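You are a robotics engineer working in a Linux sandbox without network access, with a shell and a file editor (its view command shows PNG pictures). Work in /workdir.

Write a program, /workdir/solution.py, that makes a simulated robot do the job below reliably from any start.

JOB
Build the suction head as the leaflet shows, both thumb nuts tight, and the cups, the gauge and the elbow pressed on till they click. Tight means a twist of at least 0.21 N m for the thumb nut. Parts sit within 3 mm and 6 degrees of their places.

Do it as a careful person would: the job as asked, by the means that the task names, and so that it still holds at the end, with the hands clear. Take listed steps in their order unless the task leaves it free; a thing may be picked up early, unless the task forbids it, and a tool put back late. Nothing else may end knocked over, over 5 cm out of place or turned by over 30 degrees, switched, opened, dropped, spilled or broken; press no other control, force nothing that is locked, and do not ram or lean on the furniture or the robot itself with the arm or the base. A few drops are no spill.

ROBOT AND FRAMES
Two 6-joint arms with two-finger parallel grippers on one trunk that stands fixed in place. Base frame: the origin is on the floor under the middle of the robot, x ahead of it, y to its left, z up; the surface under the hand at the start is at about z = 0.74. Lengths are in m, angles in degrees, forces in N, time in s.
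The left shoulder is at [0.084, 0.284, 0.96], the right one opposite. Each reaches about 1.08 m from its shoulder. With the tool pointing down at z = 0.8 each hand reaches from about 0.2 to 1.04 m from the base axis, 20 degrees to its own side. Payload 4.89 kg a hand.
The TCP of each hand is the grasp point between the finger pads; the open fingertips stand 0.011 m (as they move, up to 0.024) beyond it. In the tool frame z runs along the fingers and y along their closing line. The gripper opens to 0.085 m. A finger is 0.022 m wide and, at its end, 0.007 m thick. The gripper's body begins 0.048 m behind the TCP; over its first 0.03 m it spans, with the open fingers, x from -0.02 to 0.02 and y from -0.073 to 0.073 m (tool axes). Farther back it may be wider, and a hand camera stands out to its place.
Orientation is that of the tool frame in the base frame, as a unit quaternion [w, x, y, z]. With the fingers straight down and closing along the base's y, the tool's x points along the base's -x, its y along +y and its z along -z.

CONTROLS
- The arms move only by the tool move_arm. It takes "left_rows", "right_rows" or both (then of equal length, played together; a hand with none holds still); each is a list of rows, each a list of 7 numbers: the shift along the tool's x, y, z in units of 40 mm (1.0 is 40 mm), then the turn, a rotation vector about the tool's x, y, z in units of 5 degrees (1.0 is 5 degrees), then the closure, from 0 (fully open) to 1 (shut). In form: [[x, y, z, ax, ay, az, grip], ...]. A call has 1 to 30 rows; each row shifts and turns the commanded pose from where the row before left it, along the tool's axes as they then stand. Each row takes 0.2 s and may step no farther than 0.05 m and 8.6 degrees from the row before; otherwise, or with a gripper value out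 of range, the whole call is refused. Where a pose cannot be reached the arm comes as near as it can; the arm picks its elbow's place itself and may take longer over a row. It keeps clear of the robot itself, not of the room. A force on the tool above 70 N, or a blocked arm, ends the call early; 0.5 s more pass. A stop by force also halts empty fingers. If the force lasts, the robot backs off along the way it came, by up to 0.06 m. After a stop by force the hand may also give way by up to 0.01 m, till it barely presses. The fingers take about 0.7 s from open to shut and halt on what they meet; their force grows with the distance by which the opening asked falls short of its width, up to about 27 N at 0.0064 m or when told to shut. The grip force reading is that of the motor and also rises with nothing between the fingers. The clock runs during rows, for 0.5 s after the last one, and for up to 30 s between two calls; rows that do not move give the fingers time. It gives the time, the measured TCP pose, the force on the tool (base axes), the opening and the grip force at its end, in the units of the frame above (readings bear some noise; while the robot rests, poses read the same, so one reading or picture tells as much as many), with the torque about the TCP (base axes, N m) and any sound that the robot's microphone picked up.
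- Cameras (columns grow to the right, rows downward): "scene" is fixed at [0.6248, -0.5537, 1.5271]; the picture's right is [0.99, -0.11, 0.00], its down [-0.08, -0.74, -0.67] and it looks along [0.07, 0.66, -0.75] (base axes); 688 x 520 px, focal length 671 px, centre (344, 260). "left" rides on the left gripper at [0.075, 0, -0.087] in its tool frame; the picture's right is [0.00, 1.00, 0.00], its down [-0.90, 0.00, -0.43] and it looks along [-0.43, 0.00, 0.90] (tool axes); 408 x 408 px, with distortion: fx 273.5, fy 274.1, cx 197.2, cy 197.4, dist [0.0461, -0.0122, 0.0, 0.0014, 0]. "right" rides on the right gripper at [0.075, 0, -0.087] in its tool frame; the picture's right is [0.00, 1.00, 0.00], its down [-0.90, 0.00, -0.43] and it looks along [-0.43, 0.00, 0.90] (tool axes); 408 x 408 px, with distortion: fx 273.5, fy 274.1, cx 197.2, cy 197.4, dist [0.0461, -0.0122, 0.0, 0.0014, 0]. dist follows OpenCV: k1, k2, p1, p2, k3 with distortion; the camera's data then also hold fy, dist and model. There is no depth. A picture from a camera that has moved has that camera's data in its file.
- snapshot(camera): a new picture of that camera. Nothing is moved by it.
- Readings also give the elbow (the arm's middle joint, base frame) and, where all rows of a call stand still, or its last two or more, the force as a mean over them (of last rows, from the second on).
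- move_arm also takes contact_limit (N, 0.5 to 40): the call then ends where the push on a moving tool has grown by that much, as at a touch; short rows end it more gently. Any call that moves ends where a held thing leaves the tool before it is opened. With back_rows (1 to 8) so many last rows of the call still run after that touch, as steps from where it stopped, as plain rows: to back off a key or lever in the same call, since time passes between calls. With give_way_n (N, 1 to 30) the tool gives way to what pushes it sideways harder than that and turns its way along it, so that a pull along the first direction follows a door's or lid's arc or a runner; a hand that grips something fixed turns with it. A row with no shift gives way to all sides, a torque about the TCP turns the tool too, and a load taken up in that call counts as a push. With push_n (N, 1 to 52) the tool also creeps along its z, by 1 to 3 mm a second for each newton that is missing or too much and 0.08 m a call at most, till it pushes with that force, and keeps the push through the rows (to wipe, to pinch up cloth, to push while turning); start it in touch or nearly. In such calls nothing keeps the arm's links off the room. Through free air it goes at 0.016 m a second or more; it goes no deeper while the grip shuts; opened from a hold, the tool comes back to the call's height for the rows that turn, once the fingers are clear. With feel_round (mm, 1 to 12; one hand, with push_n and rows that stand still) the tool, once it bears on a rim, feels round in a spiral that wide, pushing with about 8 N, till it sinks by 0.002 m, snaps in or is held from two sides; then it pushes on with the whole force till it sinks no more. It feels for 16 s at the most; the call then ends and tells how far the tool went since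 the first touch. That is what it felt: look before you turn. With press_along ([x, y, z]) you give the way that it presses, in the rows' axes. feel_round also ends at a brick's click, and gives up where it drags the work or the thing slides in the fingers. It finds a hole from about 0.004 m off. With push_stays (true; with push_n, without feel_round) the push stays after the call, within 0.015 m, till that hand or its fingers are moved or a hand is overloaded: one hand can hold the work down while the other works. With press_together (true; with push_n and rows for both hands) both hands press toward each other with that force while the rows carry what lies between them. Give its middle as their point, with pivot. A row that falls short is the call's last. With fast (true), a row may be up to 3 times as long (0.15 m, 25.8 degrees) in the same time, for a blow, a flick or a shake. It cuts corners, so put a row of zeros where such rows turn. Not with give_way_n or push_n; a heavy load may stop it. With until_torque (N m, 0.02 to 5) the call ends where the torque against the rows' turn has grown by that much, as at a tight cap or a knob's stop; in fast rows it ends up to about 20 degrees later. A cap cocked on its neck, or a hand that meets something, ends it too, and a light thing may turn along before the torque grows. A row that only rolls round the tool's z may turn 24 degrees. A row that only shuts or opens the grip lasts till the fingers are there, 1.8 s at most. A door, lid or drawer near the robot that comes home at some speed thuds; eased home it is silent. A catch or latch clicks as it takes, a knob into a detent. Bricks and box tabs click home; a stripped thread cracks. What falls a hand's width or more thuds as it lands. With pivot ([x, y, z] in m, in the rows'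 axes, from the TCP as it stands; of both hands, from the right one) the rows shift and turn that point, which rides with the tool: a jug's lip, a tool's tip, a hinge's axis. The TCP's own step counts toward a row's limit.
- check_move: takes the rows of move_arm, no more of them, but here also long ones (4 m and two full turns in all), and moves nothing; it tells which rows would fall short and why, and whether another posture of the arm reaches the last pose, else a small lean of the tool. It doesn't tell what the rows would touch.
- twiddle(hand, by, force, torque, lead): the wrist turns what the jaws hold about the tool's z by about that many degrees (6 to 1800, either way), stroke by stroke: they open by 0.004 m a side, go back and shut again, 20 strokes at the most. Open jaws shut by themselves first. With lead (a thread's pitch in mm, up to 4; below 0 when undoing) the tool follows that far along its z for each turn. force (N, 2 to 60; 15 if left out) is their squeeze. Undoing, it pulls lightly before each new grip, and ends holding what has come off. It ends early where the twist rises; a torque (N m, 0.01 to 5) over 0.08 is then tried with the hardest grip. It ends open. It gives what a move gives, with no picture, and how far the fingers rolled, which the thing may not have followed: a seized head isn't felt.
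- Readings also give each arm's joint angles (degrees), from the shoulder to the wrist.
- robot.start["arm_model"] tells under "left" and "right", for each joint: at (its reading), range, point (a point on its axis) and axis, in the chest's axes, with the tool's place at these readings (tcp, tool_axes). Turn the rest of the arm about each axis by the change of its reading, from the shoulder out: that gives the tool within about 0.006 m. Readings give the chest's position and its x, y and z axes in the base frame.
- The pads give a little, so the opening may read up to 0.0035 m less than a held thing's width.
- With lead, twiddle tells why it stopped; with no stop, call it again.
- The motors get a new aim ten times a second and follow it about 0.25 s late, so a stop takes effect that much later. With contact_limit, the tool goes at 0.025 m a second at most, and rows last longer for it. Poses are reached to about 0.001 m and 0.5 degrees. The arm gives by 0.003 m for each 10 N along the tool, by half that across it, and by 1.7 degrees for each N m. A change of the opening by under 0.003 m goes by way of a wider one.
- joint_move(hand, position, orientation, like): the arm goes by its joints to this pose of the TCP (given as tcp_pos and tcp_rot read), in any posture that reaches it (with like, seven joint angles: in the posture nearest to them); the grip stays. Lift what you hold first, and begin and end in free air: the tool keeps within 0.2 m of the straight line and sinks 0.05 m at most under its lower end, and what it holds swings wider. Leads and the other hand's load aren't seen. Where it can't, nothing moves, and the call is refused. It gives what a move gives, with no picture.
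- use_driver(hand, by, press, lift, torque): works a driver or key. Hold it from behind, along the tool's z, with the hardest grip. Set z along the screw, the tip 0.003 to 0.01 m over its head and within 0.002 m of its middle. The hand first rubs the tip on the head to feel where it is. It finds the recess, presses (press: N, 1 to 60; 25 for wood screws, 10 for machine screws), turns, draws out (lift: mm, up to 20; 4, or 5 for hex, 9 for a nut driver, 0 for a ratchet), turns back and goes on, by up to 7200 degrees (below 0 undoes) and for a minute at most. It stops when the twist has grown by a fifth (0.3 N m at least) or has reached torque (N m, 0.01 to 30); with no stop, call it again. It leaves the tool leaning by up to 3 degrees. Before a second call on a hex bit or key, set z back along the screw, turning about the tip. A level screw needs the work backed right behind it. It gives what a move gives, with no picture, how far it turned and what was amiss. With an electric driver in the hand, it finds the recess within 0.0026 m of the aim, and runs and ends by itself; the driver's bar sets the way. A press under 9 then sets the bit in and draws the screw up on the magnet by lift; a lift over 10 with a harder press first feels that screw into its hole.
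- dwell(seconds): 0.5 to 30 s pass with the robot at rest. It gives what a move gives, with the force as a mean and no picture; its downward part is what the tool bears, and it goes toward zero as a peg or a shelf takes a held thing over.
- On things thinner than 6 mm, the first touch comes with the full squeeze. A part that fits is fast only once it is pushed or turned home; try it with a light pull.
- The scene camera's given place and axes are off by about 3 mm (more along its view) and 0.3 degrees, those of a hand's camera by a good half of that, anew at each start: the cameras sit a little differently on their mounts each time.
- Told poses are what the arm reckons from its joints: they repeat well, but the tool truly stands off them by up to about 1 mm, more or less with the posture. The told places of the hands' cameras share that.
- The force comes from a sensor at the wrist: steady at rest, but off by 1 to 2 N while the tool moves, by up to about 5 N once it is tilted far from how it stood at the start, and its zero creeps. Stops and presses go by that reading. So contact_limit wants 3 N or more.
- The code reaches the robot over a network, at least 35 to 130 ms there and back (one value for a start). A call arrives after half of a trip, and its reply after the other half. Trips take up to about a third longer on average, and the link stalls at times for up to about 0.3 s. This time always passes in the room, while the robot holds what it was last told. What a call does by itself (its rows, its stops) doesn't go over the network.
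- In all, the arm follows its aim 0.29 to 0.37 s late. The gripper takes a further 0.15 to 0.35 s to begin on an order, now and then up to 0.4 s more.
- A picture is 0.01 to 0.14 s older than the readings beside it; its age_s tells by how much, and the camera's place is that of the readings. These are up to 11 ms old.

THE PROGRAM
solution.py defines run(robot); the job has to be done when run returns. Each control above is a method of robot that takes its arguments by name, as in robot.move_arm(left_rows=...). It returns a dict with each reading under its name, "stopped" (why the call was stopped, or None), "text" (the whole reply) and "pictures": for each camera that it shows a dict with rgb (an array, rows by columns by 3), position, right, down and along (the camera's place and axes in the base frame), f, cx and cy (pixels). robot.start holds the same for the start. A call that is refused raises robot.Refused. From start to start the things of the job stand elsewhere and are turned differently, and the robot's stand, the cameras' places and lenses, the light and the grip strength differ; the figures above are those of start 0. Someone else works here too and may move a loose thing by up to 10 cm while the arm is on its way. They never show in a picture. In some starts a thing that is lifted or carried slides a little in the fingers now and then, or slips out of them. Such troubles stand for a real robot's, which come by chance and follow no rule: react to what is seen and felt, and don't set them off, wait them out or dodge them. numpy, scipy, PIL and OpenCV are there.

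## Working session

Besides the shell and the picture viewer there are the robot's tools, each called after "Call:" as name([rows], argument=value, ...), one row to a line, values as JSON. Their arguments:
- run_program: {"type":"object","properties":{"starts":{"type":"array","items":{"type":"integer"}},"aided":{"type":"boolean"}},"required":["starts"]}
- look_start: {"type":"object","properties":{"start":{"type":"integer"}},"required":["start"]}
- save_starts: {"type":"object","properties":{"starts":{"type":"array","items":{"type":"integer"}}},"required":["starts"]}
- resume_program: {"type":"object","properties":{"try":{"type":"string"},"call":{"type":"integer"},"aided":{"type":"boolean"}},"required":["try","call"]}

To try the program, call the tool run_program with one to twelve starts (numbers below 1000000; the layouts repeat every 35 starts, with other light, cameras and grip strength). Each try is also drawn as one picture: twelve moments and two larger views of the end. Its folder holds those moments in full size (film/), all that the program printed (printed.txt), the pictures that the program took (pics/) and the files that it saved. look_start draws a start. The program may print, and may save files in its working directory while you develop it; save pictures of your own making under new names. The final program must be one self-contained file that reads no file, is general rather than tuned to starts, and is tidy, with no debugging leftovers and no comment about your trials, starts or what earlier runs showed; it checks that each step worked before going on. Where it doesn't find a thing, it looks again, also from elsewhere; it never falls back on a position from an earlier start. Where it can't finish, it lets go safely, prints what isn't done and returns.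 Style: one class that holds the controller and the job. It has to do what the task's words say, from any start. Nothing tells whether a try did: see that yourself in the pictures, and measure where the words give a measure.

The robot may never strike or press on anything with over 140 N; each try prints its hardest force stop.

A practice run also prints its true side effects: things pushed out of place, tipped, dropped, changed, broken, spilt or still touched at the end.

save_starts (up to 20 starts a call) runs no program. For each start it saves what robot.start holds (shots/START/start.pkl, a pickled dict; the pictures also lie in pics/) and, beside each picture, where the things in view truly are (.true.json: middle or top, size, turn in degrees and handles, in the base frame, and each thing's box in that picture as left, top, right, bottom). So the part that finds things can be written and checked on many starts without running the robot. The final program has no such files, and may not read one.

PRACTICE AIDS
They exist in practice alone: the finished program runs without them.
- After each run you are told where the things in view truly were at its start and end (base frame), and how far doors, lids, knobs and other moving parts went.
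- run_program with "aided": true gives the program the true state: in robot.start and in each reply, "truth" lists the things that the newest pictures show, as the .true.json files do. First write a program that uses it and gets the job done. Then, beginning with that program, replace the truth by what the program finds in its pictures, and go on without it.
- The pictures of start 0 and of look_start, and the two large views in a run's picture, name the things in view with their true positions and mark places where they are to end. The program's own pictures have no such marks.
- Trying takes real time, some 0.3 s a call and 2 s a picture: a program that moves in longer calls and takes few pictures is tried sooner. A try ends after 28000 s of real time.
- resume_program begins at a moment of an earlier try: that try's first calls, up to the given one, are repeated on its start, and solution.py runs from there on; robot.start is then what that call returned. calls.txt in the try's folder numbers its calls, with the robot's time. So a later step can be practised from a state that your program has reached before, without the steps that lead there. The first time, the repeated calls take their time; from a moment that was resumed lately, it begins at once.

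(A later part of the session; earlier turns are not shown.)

Call:
run_program(starts=[74,76,46,47,48,50,51,54,58,60,61,59])

```text
start 74: the program ran to its end; ended at 989 s after 557 calls; force stops 0; side effects: none; picture: runs/021_start74/film.png
truly, at the start (base frame, m): vacuum manifold middle [0.821, -0.065, 0.774], turned -75.0 degrees; brass stem middle [0.826, 0.212, 0.783], turned -76.0 degrees; nylon sleeve middle [0.942, -0.431, 0.752], turned 148.0 degrees; brass stem middle [0.841, 0.154, 0.783], turned -76.0 degrees; nylon sleeve middle [0.688, -0.054, 0.752], turned 47.0 degrees; brass stem middle [0.884, 0.227, 0.783], turned -76.0 degrees; nylon sleeve middle [0.633, -0.118, 0.752], turned -50.0 degrees; brass stem middle [0.899, 0.169, 0.783], turned -76.0 degrees; nylon sleeve middle [0.677, -0.256, 0.752], turned -139.0 degrees; clamp bar middle [0.971, -0.126, 0.757], turned -90.0 degrees; suction cup middle [0.727, -0.552, 0.752], turned -111.0 degrees; suction cup middle [0.666, -0.355, 0.752], turned -39.0 degrees; suction cup middle [0.843, -0.251, 0.752], turned 101.0 degrees; suction cup middle [1.035, -0.343, 0.752], turned -90.0 degrees; thumb nut middle [0.831, -0.347, 0.755], turned 13.0 degrees; thumb nut middle [0.787, -0.429, 0.755], turned 41.0 degrees
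truly, at the end (base frame, m): vacuum manifold middle [0.821, -0.065, 0.774], turned -75.0 degrees; brass stem middle [0.849, -0.081, 0.784], turned -121.0 degrees; nylon sleeve middle [0.86, -0.124, 0.778], turned 148.0 degrees; brass stem middle [0.826, 0.004, 0.784], turned -90.0 degrees; nylon sleeve middle [0.826, 0.004, 0.778], turned 61.0 degrees; brass stem middle [0.859, -0.124, 0.784], turned -120.0 degrees; nylon sleeve middle [0.837, -0.039, 0.778], turned -39.0 degrees; brass stem middle [0.837, -0.039, 0.784], turned -78.0 degrees; nylon sleeve middle [0.849, -0.081, 0.778], turned -168.0 degrees; clamp bar middle [0.843, -0.059, 0.793], turned -75.0 degrees; suction cup middle [0.859, -0.124, 0.824], turned -73.0 degrees; suction cup middle [0.837, -0.039, 0.824], turned 0.0 degrees; suction cup middle [0.826, 0.004, 0.824], turned 116.0 degrees; suction cup middle [0.849, -0.081, 0.824], turned -61.0 degrees; thumb nut middle [0.813, 0.052, 0.803], turned 24.0 degrees; thumb nut middle [0.873, -0.172, 0.803], turned 32.0 degrees
Trying again: the stem slipped out of the fingers.
Trying again: the stem slipped out of the fingers.

start 76: the program ran to its end; ended at 1560 s after 1122 calls; force stops 0; side effects: none; picture: runs/021_start76/film.png
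truly, at the start (base frame, m): vacuum manifold middle [0.653, 0.004, 0.774], turned -90.0 degrees; brass stem middle [0.572, 0.289, 0.783], turned -96.0 degrees; nylon sleeve middle [0.73, 0.013, 0.752], turned -66.0 degrees; brass stem middle [0.566, 0.23, 0.783], turned -96.0 degrees; nylon sleeve middle [0.85, -0.136, 0.752], turned 15.0 degrees; brass stem middle [0.632, 0.283, 0.783], turned -96.0 degrees; nylon sleeve middle [0.798, -0.258, 0.752], turned 17.0 degrees; brass stem middle [0.625, 0.223, 0.783], turned -96.0 degrees; nylon sleeve middle [0.728, -0.467, 0.752], turned 105.0 degrees; clamp bar middle [0.81, 0.038, 0.757], turned -95.0 degrees; suction cup middle [0.708, -0.164, 0.752], turned 73.0 degrees; suction cup middle [0.58, -0.344, 0.76], turned -41.0 degrees; suction cup middle [0.607, -0.164, 0.752], turned -83.0 degrees; suction cup middle [0.901, -0.244, 0.752], turned -4.0 degrees; thumb nut middle [0.749, -0.246, 0.755], turned -145.0 degrees; thumb nut middle [0.715, -0.391, 0.751], turned 147.0 degrees
truly, at the end (base frame, m): vacuum manifold middle [0.649, 0.002, 0.774], turned -92.0 degrees; brass stem middle [0.668, -0.065, 0.784], turned -147.0 degrees; nylon sleeve middle [0.674, 0.067, 0.778], turned -53.0 degrees; brass stem middle [0.672, 0.023, 0.784], turned -97.0 degrees; nylon sleeve middle [0.672, 0.023, 0.778], turned 26.0 degrees; brass stem middle [0.67, -0.021, 0.784], turned -98.0 degrees; nylon sleeve middle [0.67, -0.021, 0.778], turned 42.0 degrees; brass stem middle [0.673, 0.067, 0.784], turned -111.0 degrees; nylon sleeve middle [0.668, -0.065, 0.778], turned 147.0 degrees; clamp bar middle [0.67, 0.002, 0.793], turned -92.0 degrees; suction cup middle [0.673, 0.067, 0.824], turned 86.0 degrees; suction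 cup middle [0.668, -0.065, 0.824], turned -12.0 degrees; suction cup middle [0.672, 0.023, 0.824], turned -69.0 degrees; suction cup middle [0.67, -0.021, 0.824], turned 23.0 degrees; thumb nut middle [0.676, 0.117, 0.803], turned -138.0 degrees; thumb nut middle [0.666, -0.115, 0.803], turned 140.0 degrees

start 46: the program ran to its end; ended at 1195 s after 677 calls; force stops 0; side effects: none; picture: runs/021_start46/film.png
truly, at the start (base frame, m): vacuum manifold middle [0.614, 0.048, 0.774], turned 146.0 degrees; brass stem middle [0.707, 0.283, 0.783], turned -82.0 degrees; nylon sleeve middle [0.9, -0.218, 0.752], turned -39.0 degrees; brass stem middle [0.715, 0.223, 0.783], turned -82.0 degrees; nylon sleeve middle [0.608, -0.256, 0.76], turned -143.0 degrees; brass stem middle [0.766, 0.291, 0.783], turned -82.0 degrees; nylon sleeve middle [0.746, -0.341, 0.76], turned 59.0 degrees; brass stem middle [0.775, 0.231, 0.783], turned -82.0 degrees; nylon sleeve middle [0.534, -0.169, 0.752], turned 170.0 degrees; clamp bar middle [0.792, -0.047, 0.757], turned -89.0 degrees; suction cup middle [0.761, -0.396, 0.752], turned -166.0 degrees; suction cup middle [0.525, -0.217, 0.752], turned -123.0 degrees; suction cup middle [0.852, -0.182, 0.752], turned 59.0 degrees; suction cup middle [0.688, -0.313, 0.76], turned -155.0 degrees; thumb nut middle [0.668, -0.424, 0.747], turned 146.0 degrees; thumb nut middle [0.669, -0.12, 0.747], turned -52.0 degrees
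truly, at the end (base frame, m): vacuum manifold middle [0.614, 0.046, 0.774], turned 146.0 degrees; brass stem middle [0.584, 0.041, 0.784], turned -105.0 degrees; nylon sleeve middle [0.584, 0.041, 0.778], turned -46.0 degrees; brass stem middle [0.547, 0.065, 0.784], turned -115.0 degrees; nylon sleeve middle [0.546, 0.065, 0.778], turned 104.0 degrees; clamp bar middle [0.601, 0.028, 0.793], turned -34.0 degrees; suction cup middle [0.547, 0.065, 0.824], turned 160.0 degrees; suction cup middle [0.656, -0.009, 0.824], turned -97.0 degrees; suction cup middle [0.62, 0.015, 0.824], turned 70.0 degrees; suction cup middle [0.584, 0.041, 0.824], turned -128.0 degrees; thumb nut middle [0.505, 0.093, 0.803], turned 164.0 degrees; thumb nut middle [0.698, -0.037, 0.803], turned -63.0 degrees; air elbow middle [0.882, -0.014, 0.747], turned -38.0 degrees
Trying again: the fingers did not get a good hold of the cup.
Trying again: no cup is where it was last seen.
Not done: cup, gauge, elbow

start 47: the program ran to its end; ended at 909 s after 541 calls; force stops 0; side effects: none; picture: runs/021_start47/film.png
truly, at the start (base frame, m): vacuum manifold middle [0.663, 0.049, 0.774], turned -87.0 degrees; brass stem middle [0.68, 0.349, 0.783], turned -75.0 degrees; nylon sleeve middle [0.647, -0.357, 0.752], turned 31.0 degrees; brass stem middle [0.696, 0.291, 0.783], turned -75.0 degrees; nylon sleeve middle [0.852, -0.156, 0.752], turned 122.0 degrees; brass stem middle [0.738, 0.364, 0.783], turned -75.0 degrees; nylon sleeve middle [0.83, -0.225, 0.752], turned 171.0 degrees; brass stem middle [0.754, 0.306, 0.783], turned -75.0 degrees; nylon sleeve middle [0.871, -0.256, 0.752], turned 26.0 degrees; clamp bar middle [0.83, 0.099, 0.757],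 turned -102.0 degrees; suction cup middle [0.821, -0.098, 0.752], turned -102.0 degrees; suction cup middle [0.548, -0.193, 0.752], turned 138.0 degrees; suction cup middle [0.881, -0.105, 0.752], turned -31.0 degrees; suction cup middle [0.541, -0.007, 0.752], turned -105.0 degrees; thumb nut middle [0.695, -0.341, 0.747], turned 23.0 degrees; thumb nut middle [0.778, -0.325, 0.749], turned -53.0 degrees
truly, at the end (base frame, m): vacuum manifold middle [0.663, 0.049, 0.774], turned -87.0 degrees; brass stem middle [0.686, 0.028, 0.784], turned -102.0 degrees; brass stem middle [0.681, 0.117, 0.784], turned -87.0 degrees; brass stem middle [0.689, -0.015, 0.784], turned -100.0 degrees; brass stem middle [0.684, 0.073, 0.784], turned -102.0 degrees; clamp bar middle [0.685, 0.051, 0.793], turned -87.0 degrees; suction cup middle [0.684, 0.073, 0.824], turned -129.0 degrees; suction cup middle [0.689, -0.015, 0.824], turned 156.0 degrees; suction cup middle [0.686, 0.028, 0.824], turned -13.0 degrees; suction cup middle [0.681, 0.117, 0.824], turned -100.0 degrees; thumb nut middle [0.691, -0.065, 0.803], turned 21.0 degrees; thumb nut middle [0.678, 0.166, 0.803], turned -36.0 degrees; vacuum gauge middle [0.638, 0.092, 0.768], turned 112.0 degrees; air elbow middle [0.637, 0.004, 0.766], turned -86.0 degrees
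Trying again: the sleeve slipped out of the fingers.

start 48: the program ran to its end; ended at 946 s after 553 calls; force stops 0; side effects: none; picture: runs/021_start48/film.png
truly, at the start (base frame, m): vacuum manifold middle [0.653, -0.031, 0.774], turned 27.0 degrees; brass stem middle [0.676, 0.202, 0.783], turned -81.0 degrees; nylon sleeve middle [0.625, -0.23, 0.752], turned 50.0 degrees; brass stem middle [0.686, 0.143, 0.783], turned -81.0 degrees; nylon sleeve middle [0.653, -0.469, 0.752], turned 76.0 degrees; brass stem middle [0.735, 0.212, 0.783], turned -81.0 degrees; nylon sleeve middle [0.559, -0.255, 0.752], turned -169.0 degrees; brass stem middle [0.745, 0.153, 0.783], turned -81.0 degrees; nylon sleeve middle [0.673, -0.195, 0.752], turned 74.0 degrees; clamp bar middle [0.86, -0.036, 0.757], turned -101.0 degrees; suction cup middle [0.728, -0.176, 0.752], turned 45.0 degrees; suction cup middle [0.722, -0.379, 0.76], turned -18.0 degrees; suction cup middle [0.79, -0.198, 0.752], turned 173.0 degrees; suction cup middle [0.936, -0.38, 0.752], turned -41.0 degrees; thumb nut middle [0.847, -0.462, 0.747], turned -83.0 degrees; thumb nut middle [0.547, -0.317, 0.747], turned -14.0 degrees
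truly, at the end (base frame, m): vacuum manifold middle [0.653, -0.032, 0.774], turned 27.0 degrees; brass stem middle [0.702, 0.018, 0.784], turned -97.0 degrees; brass stem middle [0.623, -0.023, 0.784], turned -83.0 degrees; clamp bar middle [0.642, -0.012, 0.793], turned -153.0 degrees; suction cup middle [0.584, -0.042, 0.824], turned 57.0 degrees; suction cup middle [0.663, -0.002, 0.824], turned 8.0 degrees; suction cup middle [0.623, -0.023, 0.824], turned -145.0 degrees; suction cup middle [0.702, 0.018, 0.824], turned -15.0 degrees; thumb nut middle [0.746, 0.041, 0.803], turned -61.0 degrees; thumb nut middle [0.54, -0.065, 0.803], turned -9.0 degrees; vacuum gauge middle [0.624, -0.071, 0.768], turned -61.0 degrees; air elbow middle [0.705, -0.037, 0.766], turned 27.0 degrees
Trying again: no sleeve is where it was last seen.

start 50: the program ran to its end; ended at 960 s after 547 calls; force stops 0; side effects: none; picture: runs/021_start50/film.png
truly, at the start (base frame, m): vacuum manifold middle [0.73, -0.082, 0.774], turned -97.0 degrees; brass stem middle [0.693, 0.221, 0.783], turned -87.0 degrees; nylon sleeve middle [0.782, -0.254, 0.752], turned 34.0 degrees; brass stem middle [0.696, 0.161, 0.783], turned -87.0 degrees; nylon sleeve middle [0.64, -0.436, 0.76], turned 142.0 degrees; brass stem middle [0.753, 0.223, 0.783], turned -87.0 degrees; nylon sleeve middle [0.56, -0.077, 0.752], turned 50.0 degrees; brass stem middle [0.756, 0.164, 0.783], turned -87.0 degrees; nylon sleeve middle [0.572, -0.155, 0.752], turned -6.0 degrees; clamp bar middle [0.835, -0.1, 0.757], turned -90.0 degrees; suction cup middle [0.572, -0.27, 0.752], turned 130.0 degrees; suction cup middle [0.629, -0.318, 0.76], turned 155.0 degrees; suction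 cup middle [0.88, -0.224, 0.752], turned 30.0 degrees; suction cup middle [0.719, -0.399, 0.76], turned 24.0 degrees; thumb nut middle [0.548, -0.499, 0.747], turned 13.0 degrees; thumb nut middle [0.681, -0.251, 0.747], turned 170.0 degrees
truly, at the end (base frame, m): vacuum manifold middle [0.729, -0.083, 0.774], turned -97.0 degrees; clamp bar middle [0.75, -0.085, 0.793], turned -97.0 degrees; suction cup middle [0.753, -0.064, 0.824], turned 123.0 degrees; suction cup middle [0.747, -0.107, 0.824], turned -152.0 degrees; suction cup middle [0.758, -0.02, 0.824], turned 39.0 degrees; suction cup middle [0.742, -0.151, 0.824], turned 45.0 degrees; thumb nut middle [0.736, -0.201, 0.803], turned 28.0 degrees; thumb nut middle [0.765, 0.029, 0.803], turned 173.0 degrees; vacuum gauge middle [0.712, -0.037, 0.768], turned -39.0 degrees; air elbow middle [0.695, -0.123, 0.766], turned -97.0 degrees; peg board middle [0.71, -0.382, 0.747], turned -90.0 degrees

start 51: the program ran to its end; ended at 905 s after 512 calls; force stops 0; side effects: none; picture: runs/021_start51/film.png
truly, at the start (base frame, m): vacuum manifold middle [0.687, -0.063, 0.774], turned -121.0 degrees; brass stem middle [0.657, 0.19, 0.783], turned -92.0 degrees; nylon sleeve middle [0.705, -0.438, 0.76], turned 62.0 degrees; brass stem middle [0.655, 0.13, 0.783], turned -92.0 degrees; nylon sleeve middle [0.827, -0.219, 0.752], turned -92.0 degrees; brass stem middle [0.717, 0.188, 0.783], turned -92.0 degrees; nylon sleeve middle [0.95, -0.1, 0.752], turned 98.0 degrees; brass stem middle [0.715, 0.128, 0.783], turned -92.0 degrees; nylon sleeve middle [0.96, -0.264, 0.752], turned 91.0 degrees; clamp bar middle [0.883, -0.165, 0.757], turned -83.0 degrees; suction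 cup middle [0.623, -0.288, 0.752], turned -34.0 degrees; suction cup middle [0.886, -0.344, 0.752], turned 61.0 degrees; suction cup middle [0.752, -0.356, 0.76], turned -93.0 degrees; suction cup middle [0.698, -0.293, 0.752], turned -21.0 degrees; thumb nut middle [0.711, -0.505, 0.755], turned 58.0 degrees; thumb nut middle [0.892, -0.505, 0.747], turned -29.0 degrees
truly, at the end (base frame, m): vacuum manifold middle [0.685, -0.064, 0.774], turned -122.0 degrees; brass stem middle [0.668, -0.131, 0.784], turned -120.0 degrees; nylon sleeve middle [0.669, -0.131, 0.778], turned 90.0 degrees; brass stem middle [0.715, -0.056, 0.784], turned -138.0 degrees; nylon sleeve middle [0.739, -0.018, 0.778], turned -78.0 degrees; brass stem middle [0.691, -0.093, 0.784], turned -109.0 degrees; nylon sleeve middle [0.715, -0.056, 0.778], turned 131.0 degrees; brass stem middle [0.738, -0.019, 0.784], turned -108.0 degrees; nylon sleeve middle [0.692, -0.093, 0.778], turned 117.0 degrees; clamp bar middle [0.703, -0.075, 0.793], turned -121.0 degrees; suction cup middle [0.715, -0.056, 0.824], turned -65.0 degrees; suction cup middle [0.668, -0.131, 0.824], turned 88.0 degrees; suction cup middle [0.691, -0.093, 0.824], turned -65.0 degrees; suction cup middle [0.738, -0.019, 0.824], turned 7.0 degrees; thumb nut middle [0.764, 0.024, 0.803], turned 78.0 degrees; thumb nut middle [0.642, -0.174, 0.803], turned -21.0 degrees

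start 54: the program ran to its end; ended at 1054 s after 635 calls; force stops 0; side effects: none; picture: runs/021_start54/film.png
truly, at the start (base frame, m): vacuum manifold middle [0.753, 0.066, 0.774], turned 93.0 degrees; brass stem middle [0.696, 0.379, 0.783], turned -109.0 degrees; nylon sleeve middle [0.671, -0.278, 0.748], turned -89.0 degrees; brass stem middle [0.677, 0.322, 0.783], turned -109.0 degrees; nylon sleeve middle [0.636, -0.023, 0.752], turned 113.0 degrees; brass stem middle [0.753, 0.359, 0.783], turned -109.0 degrees; nylon sleeve middle [0.651, 0.152, 0.752], turned -169.0 degrees; brass stem middle [0.733, 0.302, 0.783], turned -109.0 degrees; nylon sleeve middle [0.585, -0.109, 0.752], turned 71.0 degrees; clamp bar middle [0.861, 0.075, 0.757], turned -87.0 degrees; suction cup middle [0.769, -0.297, 0.76], turned 114.0 degrees; suction cup middle [0.608, -0.226, 0.752], turned -115.0 degrees; suction cup middle [0.91, -0.114, 0.752], turned 70.0 degrees; suction cup middle [0.837, -0.302, 0.76], turned -72.0 degrees; thumb nut middle [0.693, -0.1, 0.747], turned -2.0 degrees; thumb nut middle [0.98, -0.19, 0.747], turned -48.0 degrees
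truly, at the end (base frame, m): vacuum manifold middle [0.749, 0.065, 0.774], turned 95.0 degrees; brass stem middle [0.722, 0.129, 0.784], turned -135.0 degrees; brass stem middle [0.729, 0.041, 0.784], turned -135.0 degrees; brass stem middle [0.725, 0.085, 0.784], turned -135.0 degrees; brass stem middle [0.733, -0.003, 0.784], turned -134.0 degrees; clamp bar middle [0.727, 0.063, 0.793], turned -85.0 degrees; suction cup middle [0.725, 0.085, 0.824], turned 148.0 degrees; suction cup middle [0.729, 0.041, 0.824], turned -93.0 degrees; suction cup middle [0.733, -0.003, 0.824], turned 88.0 degrees; suction cup middle [0.722, 0.129, 0.824], turned -36.0 degrees; thumb nut middle [0.737, -0.052, 0.803], turned -19.0 degrees; thumb nut middle [0.718, 0.179, 0.803], turned -37.0 degrees; vacuum gauge middle [0.775, 0.023, 0.768], turned -129.0 degrees; air elbow middle [0.774, 0.111, 0.766], turned 95.0 degrees
Trying again: the sleeve has been moved.
Trying again: no sleeve is where it was last seen.

start 58: the program ran to its end; ended at 869 s after 517 calls; force stops 0; side effects: none; picture: runs/021_start58/film.png
truly, at the start (base frame, m): vacuum manifold middle [0.774, -0.103, 0.774], turned 100.0 degrees; brass stem middle [0.729, 0.15, 0.783], turned -76.0 degrees; nylon sleeve middle [0.89, -0.353, 0.752], turned -92.0 degrees; brass stem middle [0.743, 0.092, 0.783], turned -76.0 degrees; nylon sleeve middle [0.842, -0.521, 0.752], turned 105.0 degrees; brass stem middle [0.787, 0.164, 0.783], turned -76.0 degrees; nylon sleeve middle [0.623, -0.467, 0.752], turned 175.0 degrees; brass stem middle [0.802, 0.106, 0.783], turned -76.0 degrees; nylon sleeve middle [0.959, -0.122, 0.752], turned 24.0 degrees; clamp bar middle [0.888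, -0.115, 0.757], turned -89.0 degrees; suction cup middle [0.697, -0.447, 0.76], turned 119.0 degrees; suction cup middle [0.937, -0.419, 0.752], turned -124.0 degrees; suction cup middle [0.67, -0.271, 0.752], turned 128.0 degrees; suction cup middle [0.932, -0.324, 0.752], turned 114.0 degrees; thumb nut middle [0.63, -0.186, 0.747], turned -153.0 degrees; thumb nut middle [0.738, -0.347, 0.755], turned 135.0 degrees
truly, at the end (base frame, m): vacuum manifold middle [0.773, -0.104, 0.774], turned 100.0 degrees; brass stem middle [0.755, -0.129, 0.784], turned -96.0 degrees; clamp bar middle [0.751, -0.108, 0.793], turned -80.0 degrees; suction cup middle [0.747, -0.086, 0.824], turned 144.0 degrees; suction cup middle [0.74, -0.043, 0.824], turned -99.0 degrees; suction cup middle [0.763, -0.173, 0.824], turned 139.0 degrees; suction cup middle [0.755, -0.129, 0.824], turned 108.0 degrees; thumb nut middle [0.731, 0.007, 0.803], turned -158.0 degrees; thumb nut middle [0.771, -0.222, 0.803], turned 123.0 degrees; vacuum gauge middle [0.802, -0.143, 0.768], turned -174.0 degrees; air elbow middle [0.793, -0.056, 0.766], turned 101.0 degrees

start 60: the program ran to its end; ended at 984 s after 566 calls; force stops 0; side effects: none; picture: runs/021_start60/film.png
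truly, at the start (base frame, m): vacuum manifold middle [0.733, 0.056, 0.774], turned -95.0 degrees; brass stem middle [0.589, 0.331, 0.783], turned -99.0 degrees; nylon sleeve middle [0.686, -0.167, 0.76], turned -137.0 degrees; brass stem middle [0.58, 0.272, 0.783], turned -99.0 degrees; nylon sleeve middle [0.61, 0.136, 0.752], turned 16.0 degrees; brass stem middle [0.648, 0.321, 0.783], turned -99.0 degrees; nylon sleeve middle [0.702, -0.407, 0.752], turned 79.0 degrees; brass stem middle [0.639, 0.262, 0.783], turned -99.0 degrees; nylon sleeve middle [0.539, -0.081, 0.752], turned 138.0 degrees; clamp bar middle [0.825, 0.076, 0.757], turned -92.0 degrees; suction cup middle [0.601, -0.081, 0.752], turned 36.0 degrees; suction cup middle [0.629, -0.4, 0.752], turned 1.0 degrees; suction cup middle [0.814, -0.191, 0.76], turned 41.0 degrees; suction cup middle [0.569, 0.001, 0.752], turned 163.0 degrees; thumb nut middle [0.901, -0.237, 0.747], turned -46.0 degrees; thumb nut middle [0.666, -0.227, 0.755], turned 39.0 degrees
truly, at the end (base frame, m): vacuum manifold middle [0.733, 0.056, 0.774], turned -95.0 degrees; brass stem middle [0.749, -0.011, 0.784], turned -134.0 degrees; nylon sleeve middle [0.756, 0.076, 0.778], turned -114.0 degrees; brass stem middle [0.756, 0.076, 0.784], turned -135.0 degrees; nylon sleeve middle [0.76, 0.12, 0.778], turned 26.0 degrees; brass stem middle [0.753, 0.032, 0.784], turned -118.0 degrees; nylon sleeve middle [0.749, -0.011, 0.778], turned 135.0 degrees; brass stem middle [0.76, 0.12, 0.784], turned -118.0 degrees; nylon sleeve middle [0.753, 0.032, 0.778], turned 136.0 degrees; clamp bar middle [0.754, 0.054, 0.793], turned -95.0 degrees; suction cup middle [0.756, 0.076, 0.824], turned 75.0 degrees; suction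 cup middle [0.749, -0.011, 0.824], turned 40.0 degrees; suction cup middle [0.753, 0.032, 0.824], turned 52.0 degrees; suction cup middle [0.76, 0.12, 0.824], turned 173.0 degrees; thumb nut middle [0.745, -0.062, 0.803], turned -57.0 degrees; thumb nut middle [0.764, 0.17, 0.803], turned 43.0 degrees
Trying again: no sleeve is where it was last seen.

start 61: the program ran to its end; ended at 905 s after 524 calls; force stops 0; side effects: none; picture: runs/021_start61/film.png
truly, at the start (base frame, m): vacuum manifold middle [0.655, -0.057, 0.774], turned 89.0 degrees; brass stem middle [0.745, 0.221, 0.783], turned -95.0 degrees; nylon sleeve middle [0.79, -0.393, 0.76], turned 13.0 degrees; brass stem middle [0.739, 0.161, 0.783], turned -95.0 degrees; nylon sleeve middle [0.725, -0.505, 0.752], turned -54.0 degrees; brass stem middle [0.804, 0.215, 0.783], turned -95.0 degrees; nylon sleeve middle [0.9, -0.213, 0.752], turned -155.0 degrees; brass stem middle [0.799, 0.156, 0.783], turned -95.0 degrees; nylon sleeve middle [0.897, -0.132, 0.752], turned 118.0 degrees; clamp bar middle [0.798, -0.033, 0.757], turned -98.0 degrees; suction cup middle [0.82, -0.21, 0.752], turned -165.0 degrees; suction cup middle [0.573, -0.262, 0.752], turned -67.0 degrees; suction cup middle [0.553, -0.437, 0.752], turned -43.0 degrees; suction cup middle [0.607, -0.477, 0.752], turned 111.0 degrees; thumb nut middle [0.568, -0.112, 0.747], turned 129.0 degrees; thumb nut middle [0.876, -0.069, 0.747], turned 83.0 degrees
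truly, at the end (base frame, m): vacuum manifold middle [0.653, -0.057, 0.774], turned 89.0 degrees; brass stem middle [0.632, -0.034, 0.784], turned -118.0 degrees; brass stem middle [0.631, -0.078, 0.784], turned -111.0 degrees; clamp bar middle [0.631, -0.057, 0.793], turned -91.0 degrees; suction cup middle [0.631, -0.078, 0.824], turned -122.0 degrees; suction cup middle [0.63, -0.122, 0.824], turned -53.0 degrees; suction cup middle [0.632, -0.034, 0.824], turned 14.0 degrees; suction cup middle [0.633, 0.009, 0.824], turned 155.0 degrees; thumb nut middle [0.629, -0.172, 0.803], turned 106.0 degrees; thumb nut middle [0.634, 0.06, 0.803], turned 78.0 degrees; vacuum gauge middle [0.674, -0.101, 0.768], turned 0.0 degrees; air elbow middle [0.683, -0.013, 0.766], turned 89.0 degrees

start 59: the program ran to its end; ended at 996 s after 585 calls; force stops 0; side effects: none; picture: runs/021_start59/film.png
truly, at the start (base frame, m): vacuum manifold middle [0.678, 0.067, 0.774], turned -86.0 degrees; brass stem middle [0.646, 0.374, 0.783], turned -79.0 degrees; nylon sleeve middle [0.855, -0.114, 0.752], turned -105.0 degrees; brass stem middle [0.657, 0.315, 0.783], turned -79.0 degrees; nylon sleeve middle [0.569, 0.061, 0.752], turned -178.0 degrees; brass stem middle [0.705, 0.385, 0.783], turned -79.0 degrees; nylon sleeve middle [0.596, 0.024, 0.752], turned 11.0 degrees; brass stem middle [0.716, 0.326, 0.783], turned -79.0 degrees; nylon sleeve middle [0.821, -0.104, 0.752], turned 178.0 degrees; clamp bar middle [0.806, 0.12, 0.757], turned -82.0 degrees; suction cup middle [0.806, -0.205, 0.752], turned 15.0 degrees; suction cup middle [0.523, -0.309, 0.752], turned 159.0 degrees; suction cup middle [0.588, -0.306, 0.752], turned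 158.0 degrees; suction cup middle [0.523, -0.084, 0.752], turned 125.0 degrees; thumb nut middle [0.853, -0.161, 0.747], turned -51.0 degrees; thumb nut middle [0.782, -0.054, 0.747], turned -165.0 degrees
truly, at the end (base frame, m): vacuum manifold middle [0.675, 0.066, 0.774], turned -86.0 degrees; brass stem middle [0.699, 0.045, 0.784], turned -106.0 degrees; nylon sleeve middle [0.701, 0.001, 0.778], turned -101.0 degrees; brass stem middle [0.693, 0.133, 0.784], turned -110.0 degrees; nylon sleeve middle [0.693, 0.133, 0.778], turned 176.0 degrees; brass stem middle [0.701, 0.001, 0.784], turned -109.0 degrees; nylon sleeve middle [0.695, 0.089, 0.778], turned 18.0 degrees; brass stem middle [0.696, 0.089, 0.784], turned -105.0 degrees; nylon sleeve middle [0.698, 0.045, 0.778], turned -149.0 degrees; clamp bar middle [0.697, 0.066, 0.793], turned -86.0 degrees; suction cup middle [0.696, 0.089, 0.824], turned 124.0 degrees; suction cup middle [0.701, 0.001, 0.824], turned 162.0 degrees; suction cup middle [0.699, 0.045, 0.824], turned -153.0 degrees; suction cup middle [0.693, 0.133, 0.824], turned 144.0 degrees; thumb nut middle [0.705, -0.048, 0.803], turned -61.0 degrees; thumb nut middle [0.69, 0.183, 0.803], turned -171.0 degrees
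Trying again: the nut has been moved.
Trying again: no nut is where it was last seen.
```

```bash
cd /workdir && ls && python dev/sum.py 021 | tail -80
```

```text
dev
pics
runs
shots
solution.py
src
start0
v
021_start46 last: 14cup | [677 t1195 r1362] END
     10nut feel @316 
     14cup the fingers did not get a good hold of the cup @452/v123 
     14cup no cup is where it was last seen @462/v127 
     14cup hold v147 d [-4.32 -0.27 -3.5 ] [  0. -15.   0.] @509 
     14cup feel @531 
     14cup lift held @547 x9
     14cup inspect v156+1 cup 0.69 [ 0.7  0.3 -2.7] @553 
021_start47 last: 16elbow | [541 t909 r1093] END
     6sleeve the sleeve slipped out of the fingers @166/v59 
     16elbow feel @516 x2
021_start48 last: 16elbow | [553 t946 r1185] END
     4sleeve no sleeve is where it was last seen @122/v46 
     7sleeve inspect v81+1 sleeve 0.61 [-0.   0.  -2.1] @226 
     16elbow feel @548 
021_start50 last: 16elbow | [547 t960 r1101] END
     4sleeve inspect v48+1 sleeve 0.71 [-0.3  0.3 -2.4] @138 
     5sleeve inspect v54+1 sleeve 0.73 [ 0.1 -0.1 -2.5] @158 
     6sleeve inspect v60+3 sleeve 0.56 [ 0.1 -0.1 -3.2] @182 
     16elbow feel @541 
021_start51 last: 16elbow | [512 t905 r1084] END
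     3stem feel @112 
021_start54 last: 16elbow | [635 t1054 r1238] END
     5sleeve inspect v54+1 sleeve 0.61 [ 0.2  0.  -2.4] @153 
     6sleeve the sleeve has been moved @160/v58 
     6sleeve no sleeve is where it was last seen @170/v62 
     15gauge feel @575 
021_start58 last: 16elbow | [517 t869 r1154] END
     4sleeve inspect v48+1 sleeve 0.60 [ 0.3 -0.2 -2.8] @134 
     7sleeve inspect v66+1 sleeve 0.64 [ 0.6 -0.4 -2.8] @195 
     15gauge feel @471 
     16elbow feel @494 
     16elbow refit v138 rack [-3.22 -3.78] @500 
021_start59 last: 16elbow | [585 t996 r1153] END
     1stem inspect v29+1 stem 0.55 [ 0.3 -0.2 -2.1] @71 
     6sleeve inspect v59+1 sleeve 0.66 [ 0.2 -0.2 -2.5] @171 
     10nut the nut has been moved @301/v90 
     10nut no nut is where it was last seen @311/v94 
     10nut feel @350 
     16elbow feel @579 
021_start60 last: 16elbow | [566 t984 r1194] END
     7sleeve no sleeve is where it was last seen @187/v65 
021_start61 last: 16elbow | [524 t905 r1025] END
     2stem feel @87 
     15gauge feel @478 
021_start74 last: 16elbow | [557 t989 r1327] END
     0stem hold v22 d [ 0.02 -0.08 11.17] [-0. -0. -0.] @45 
     1stem the stem slipped out of the fingers @63/v28 
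     3stem the stem slipped out of the fingers @120/v52 
021_start76 last: 16elbow | [1122 t1560 r1890] END
     15gauge feel @1072 
```

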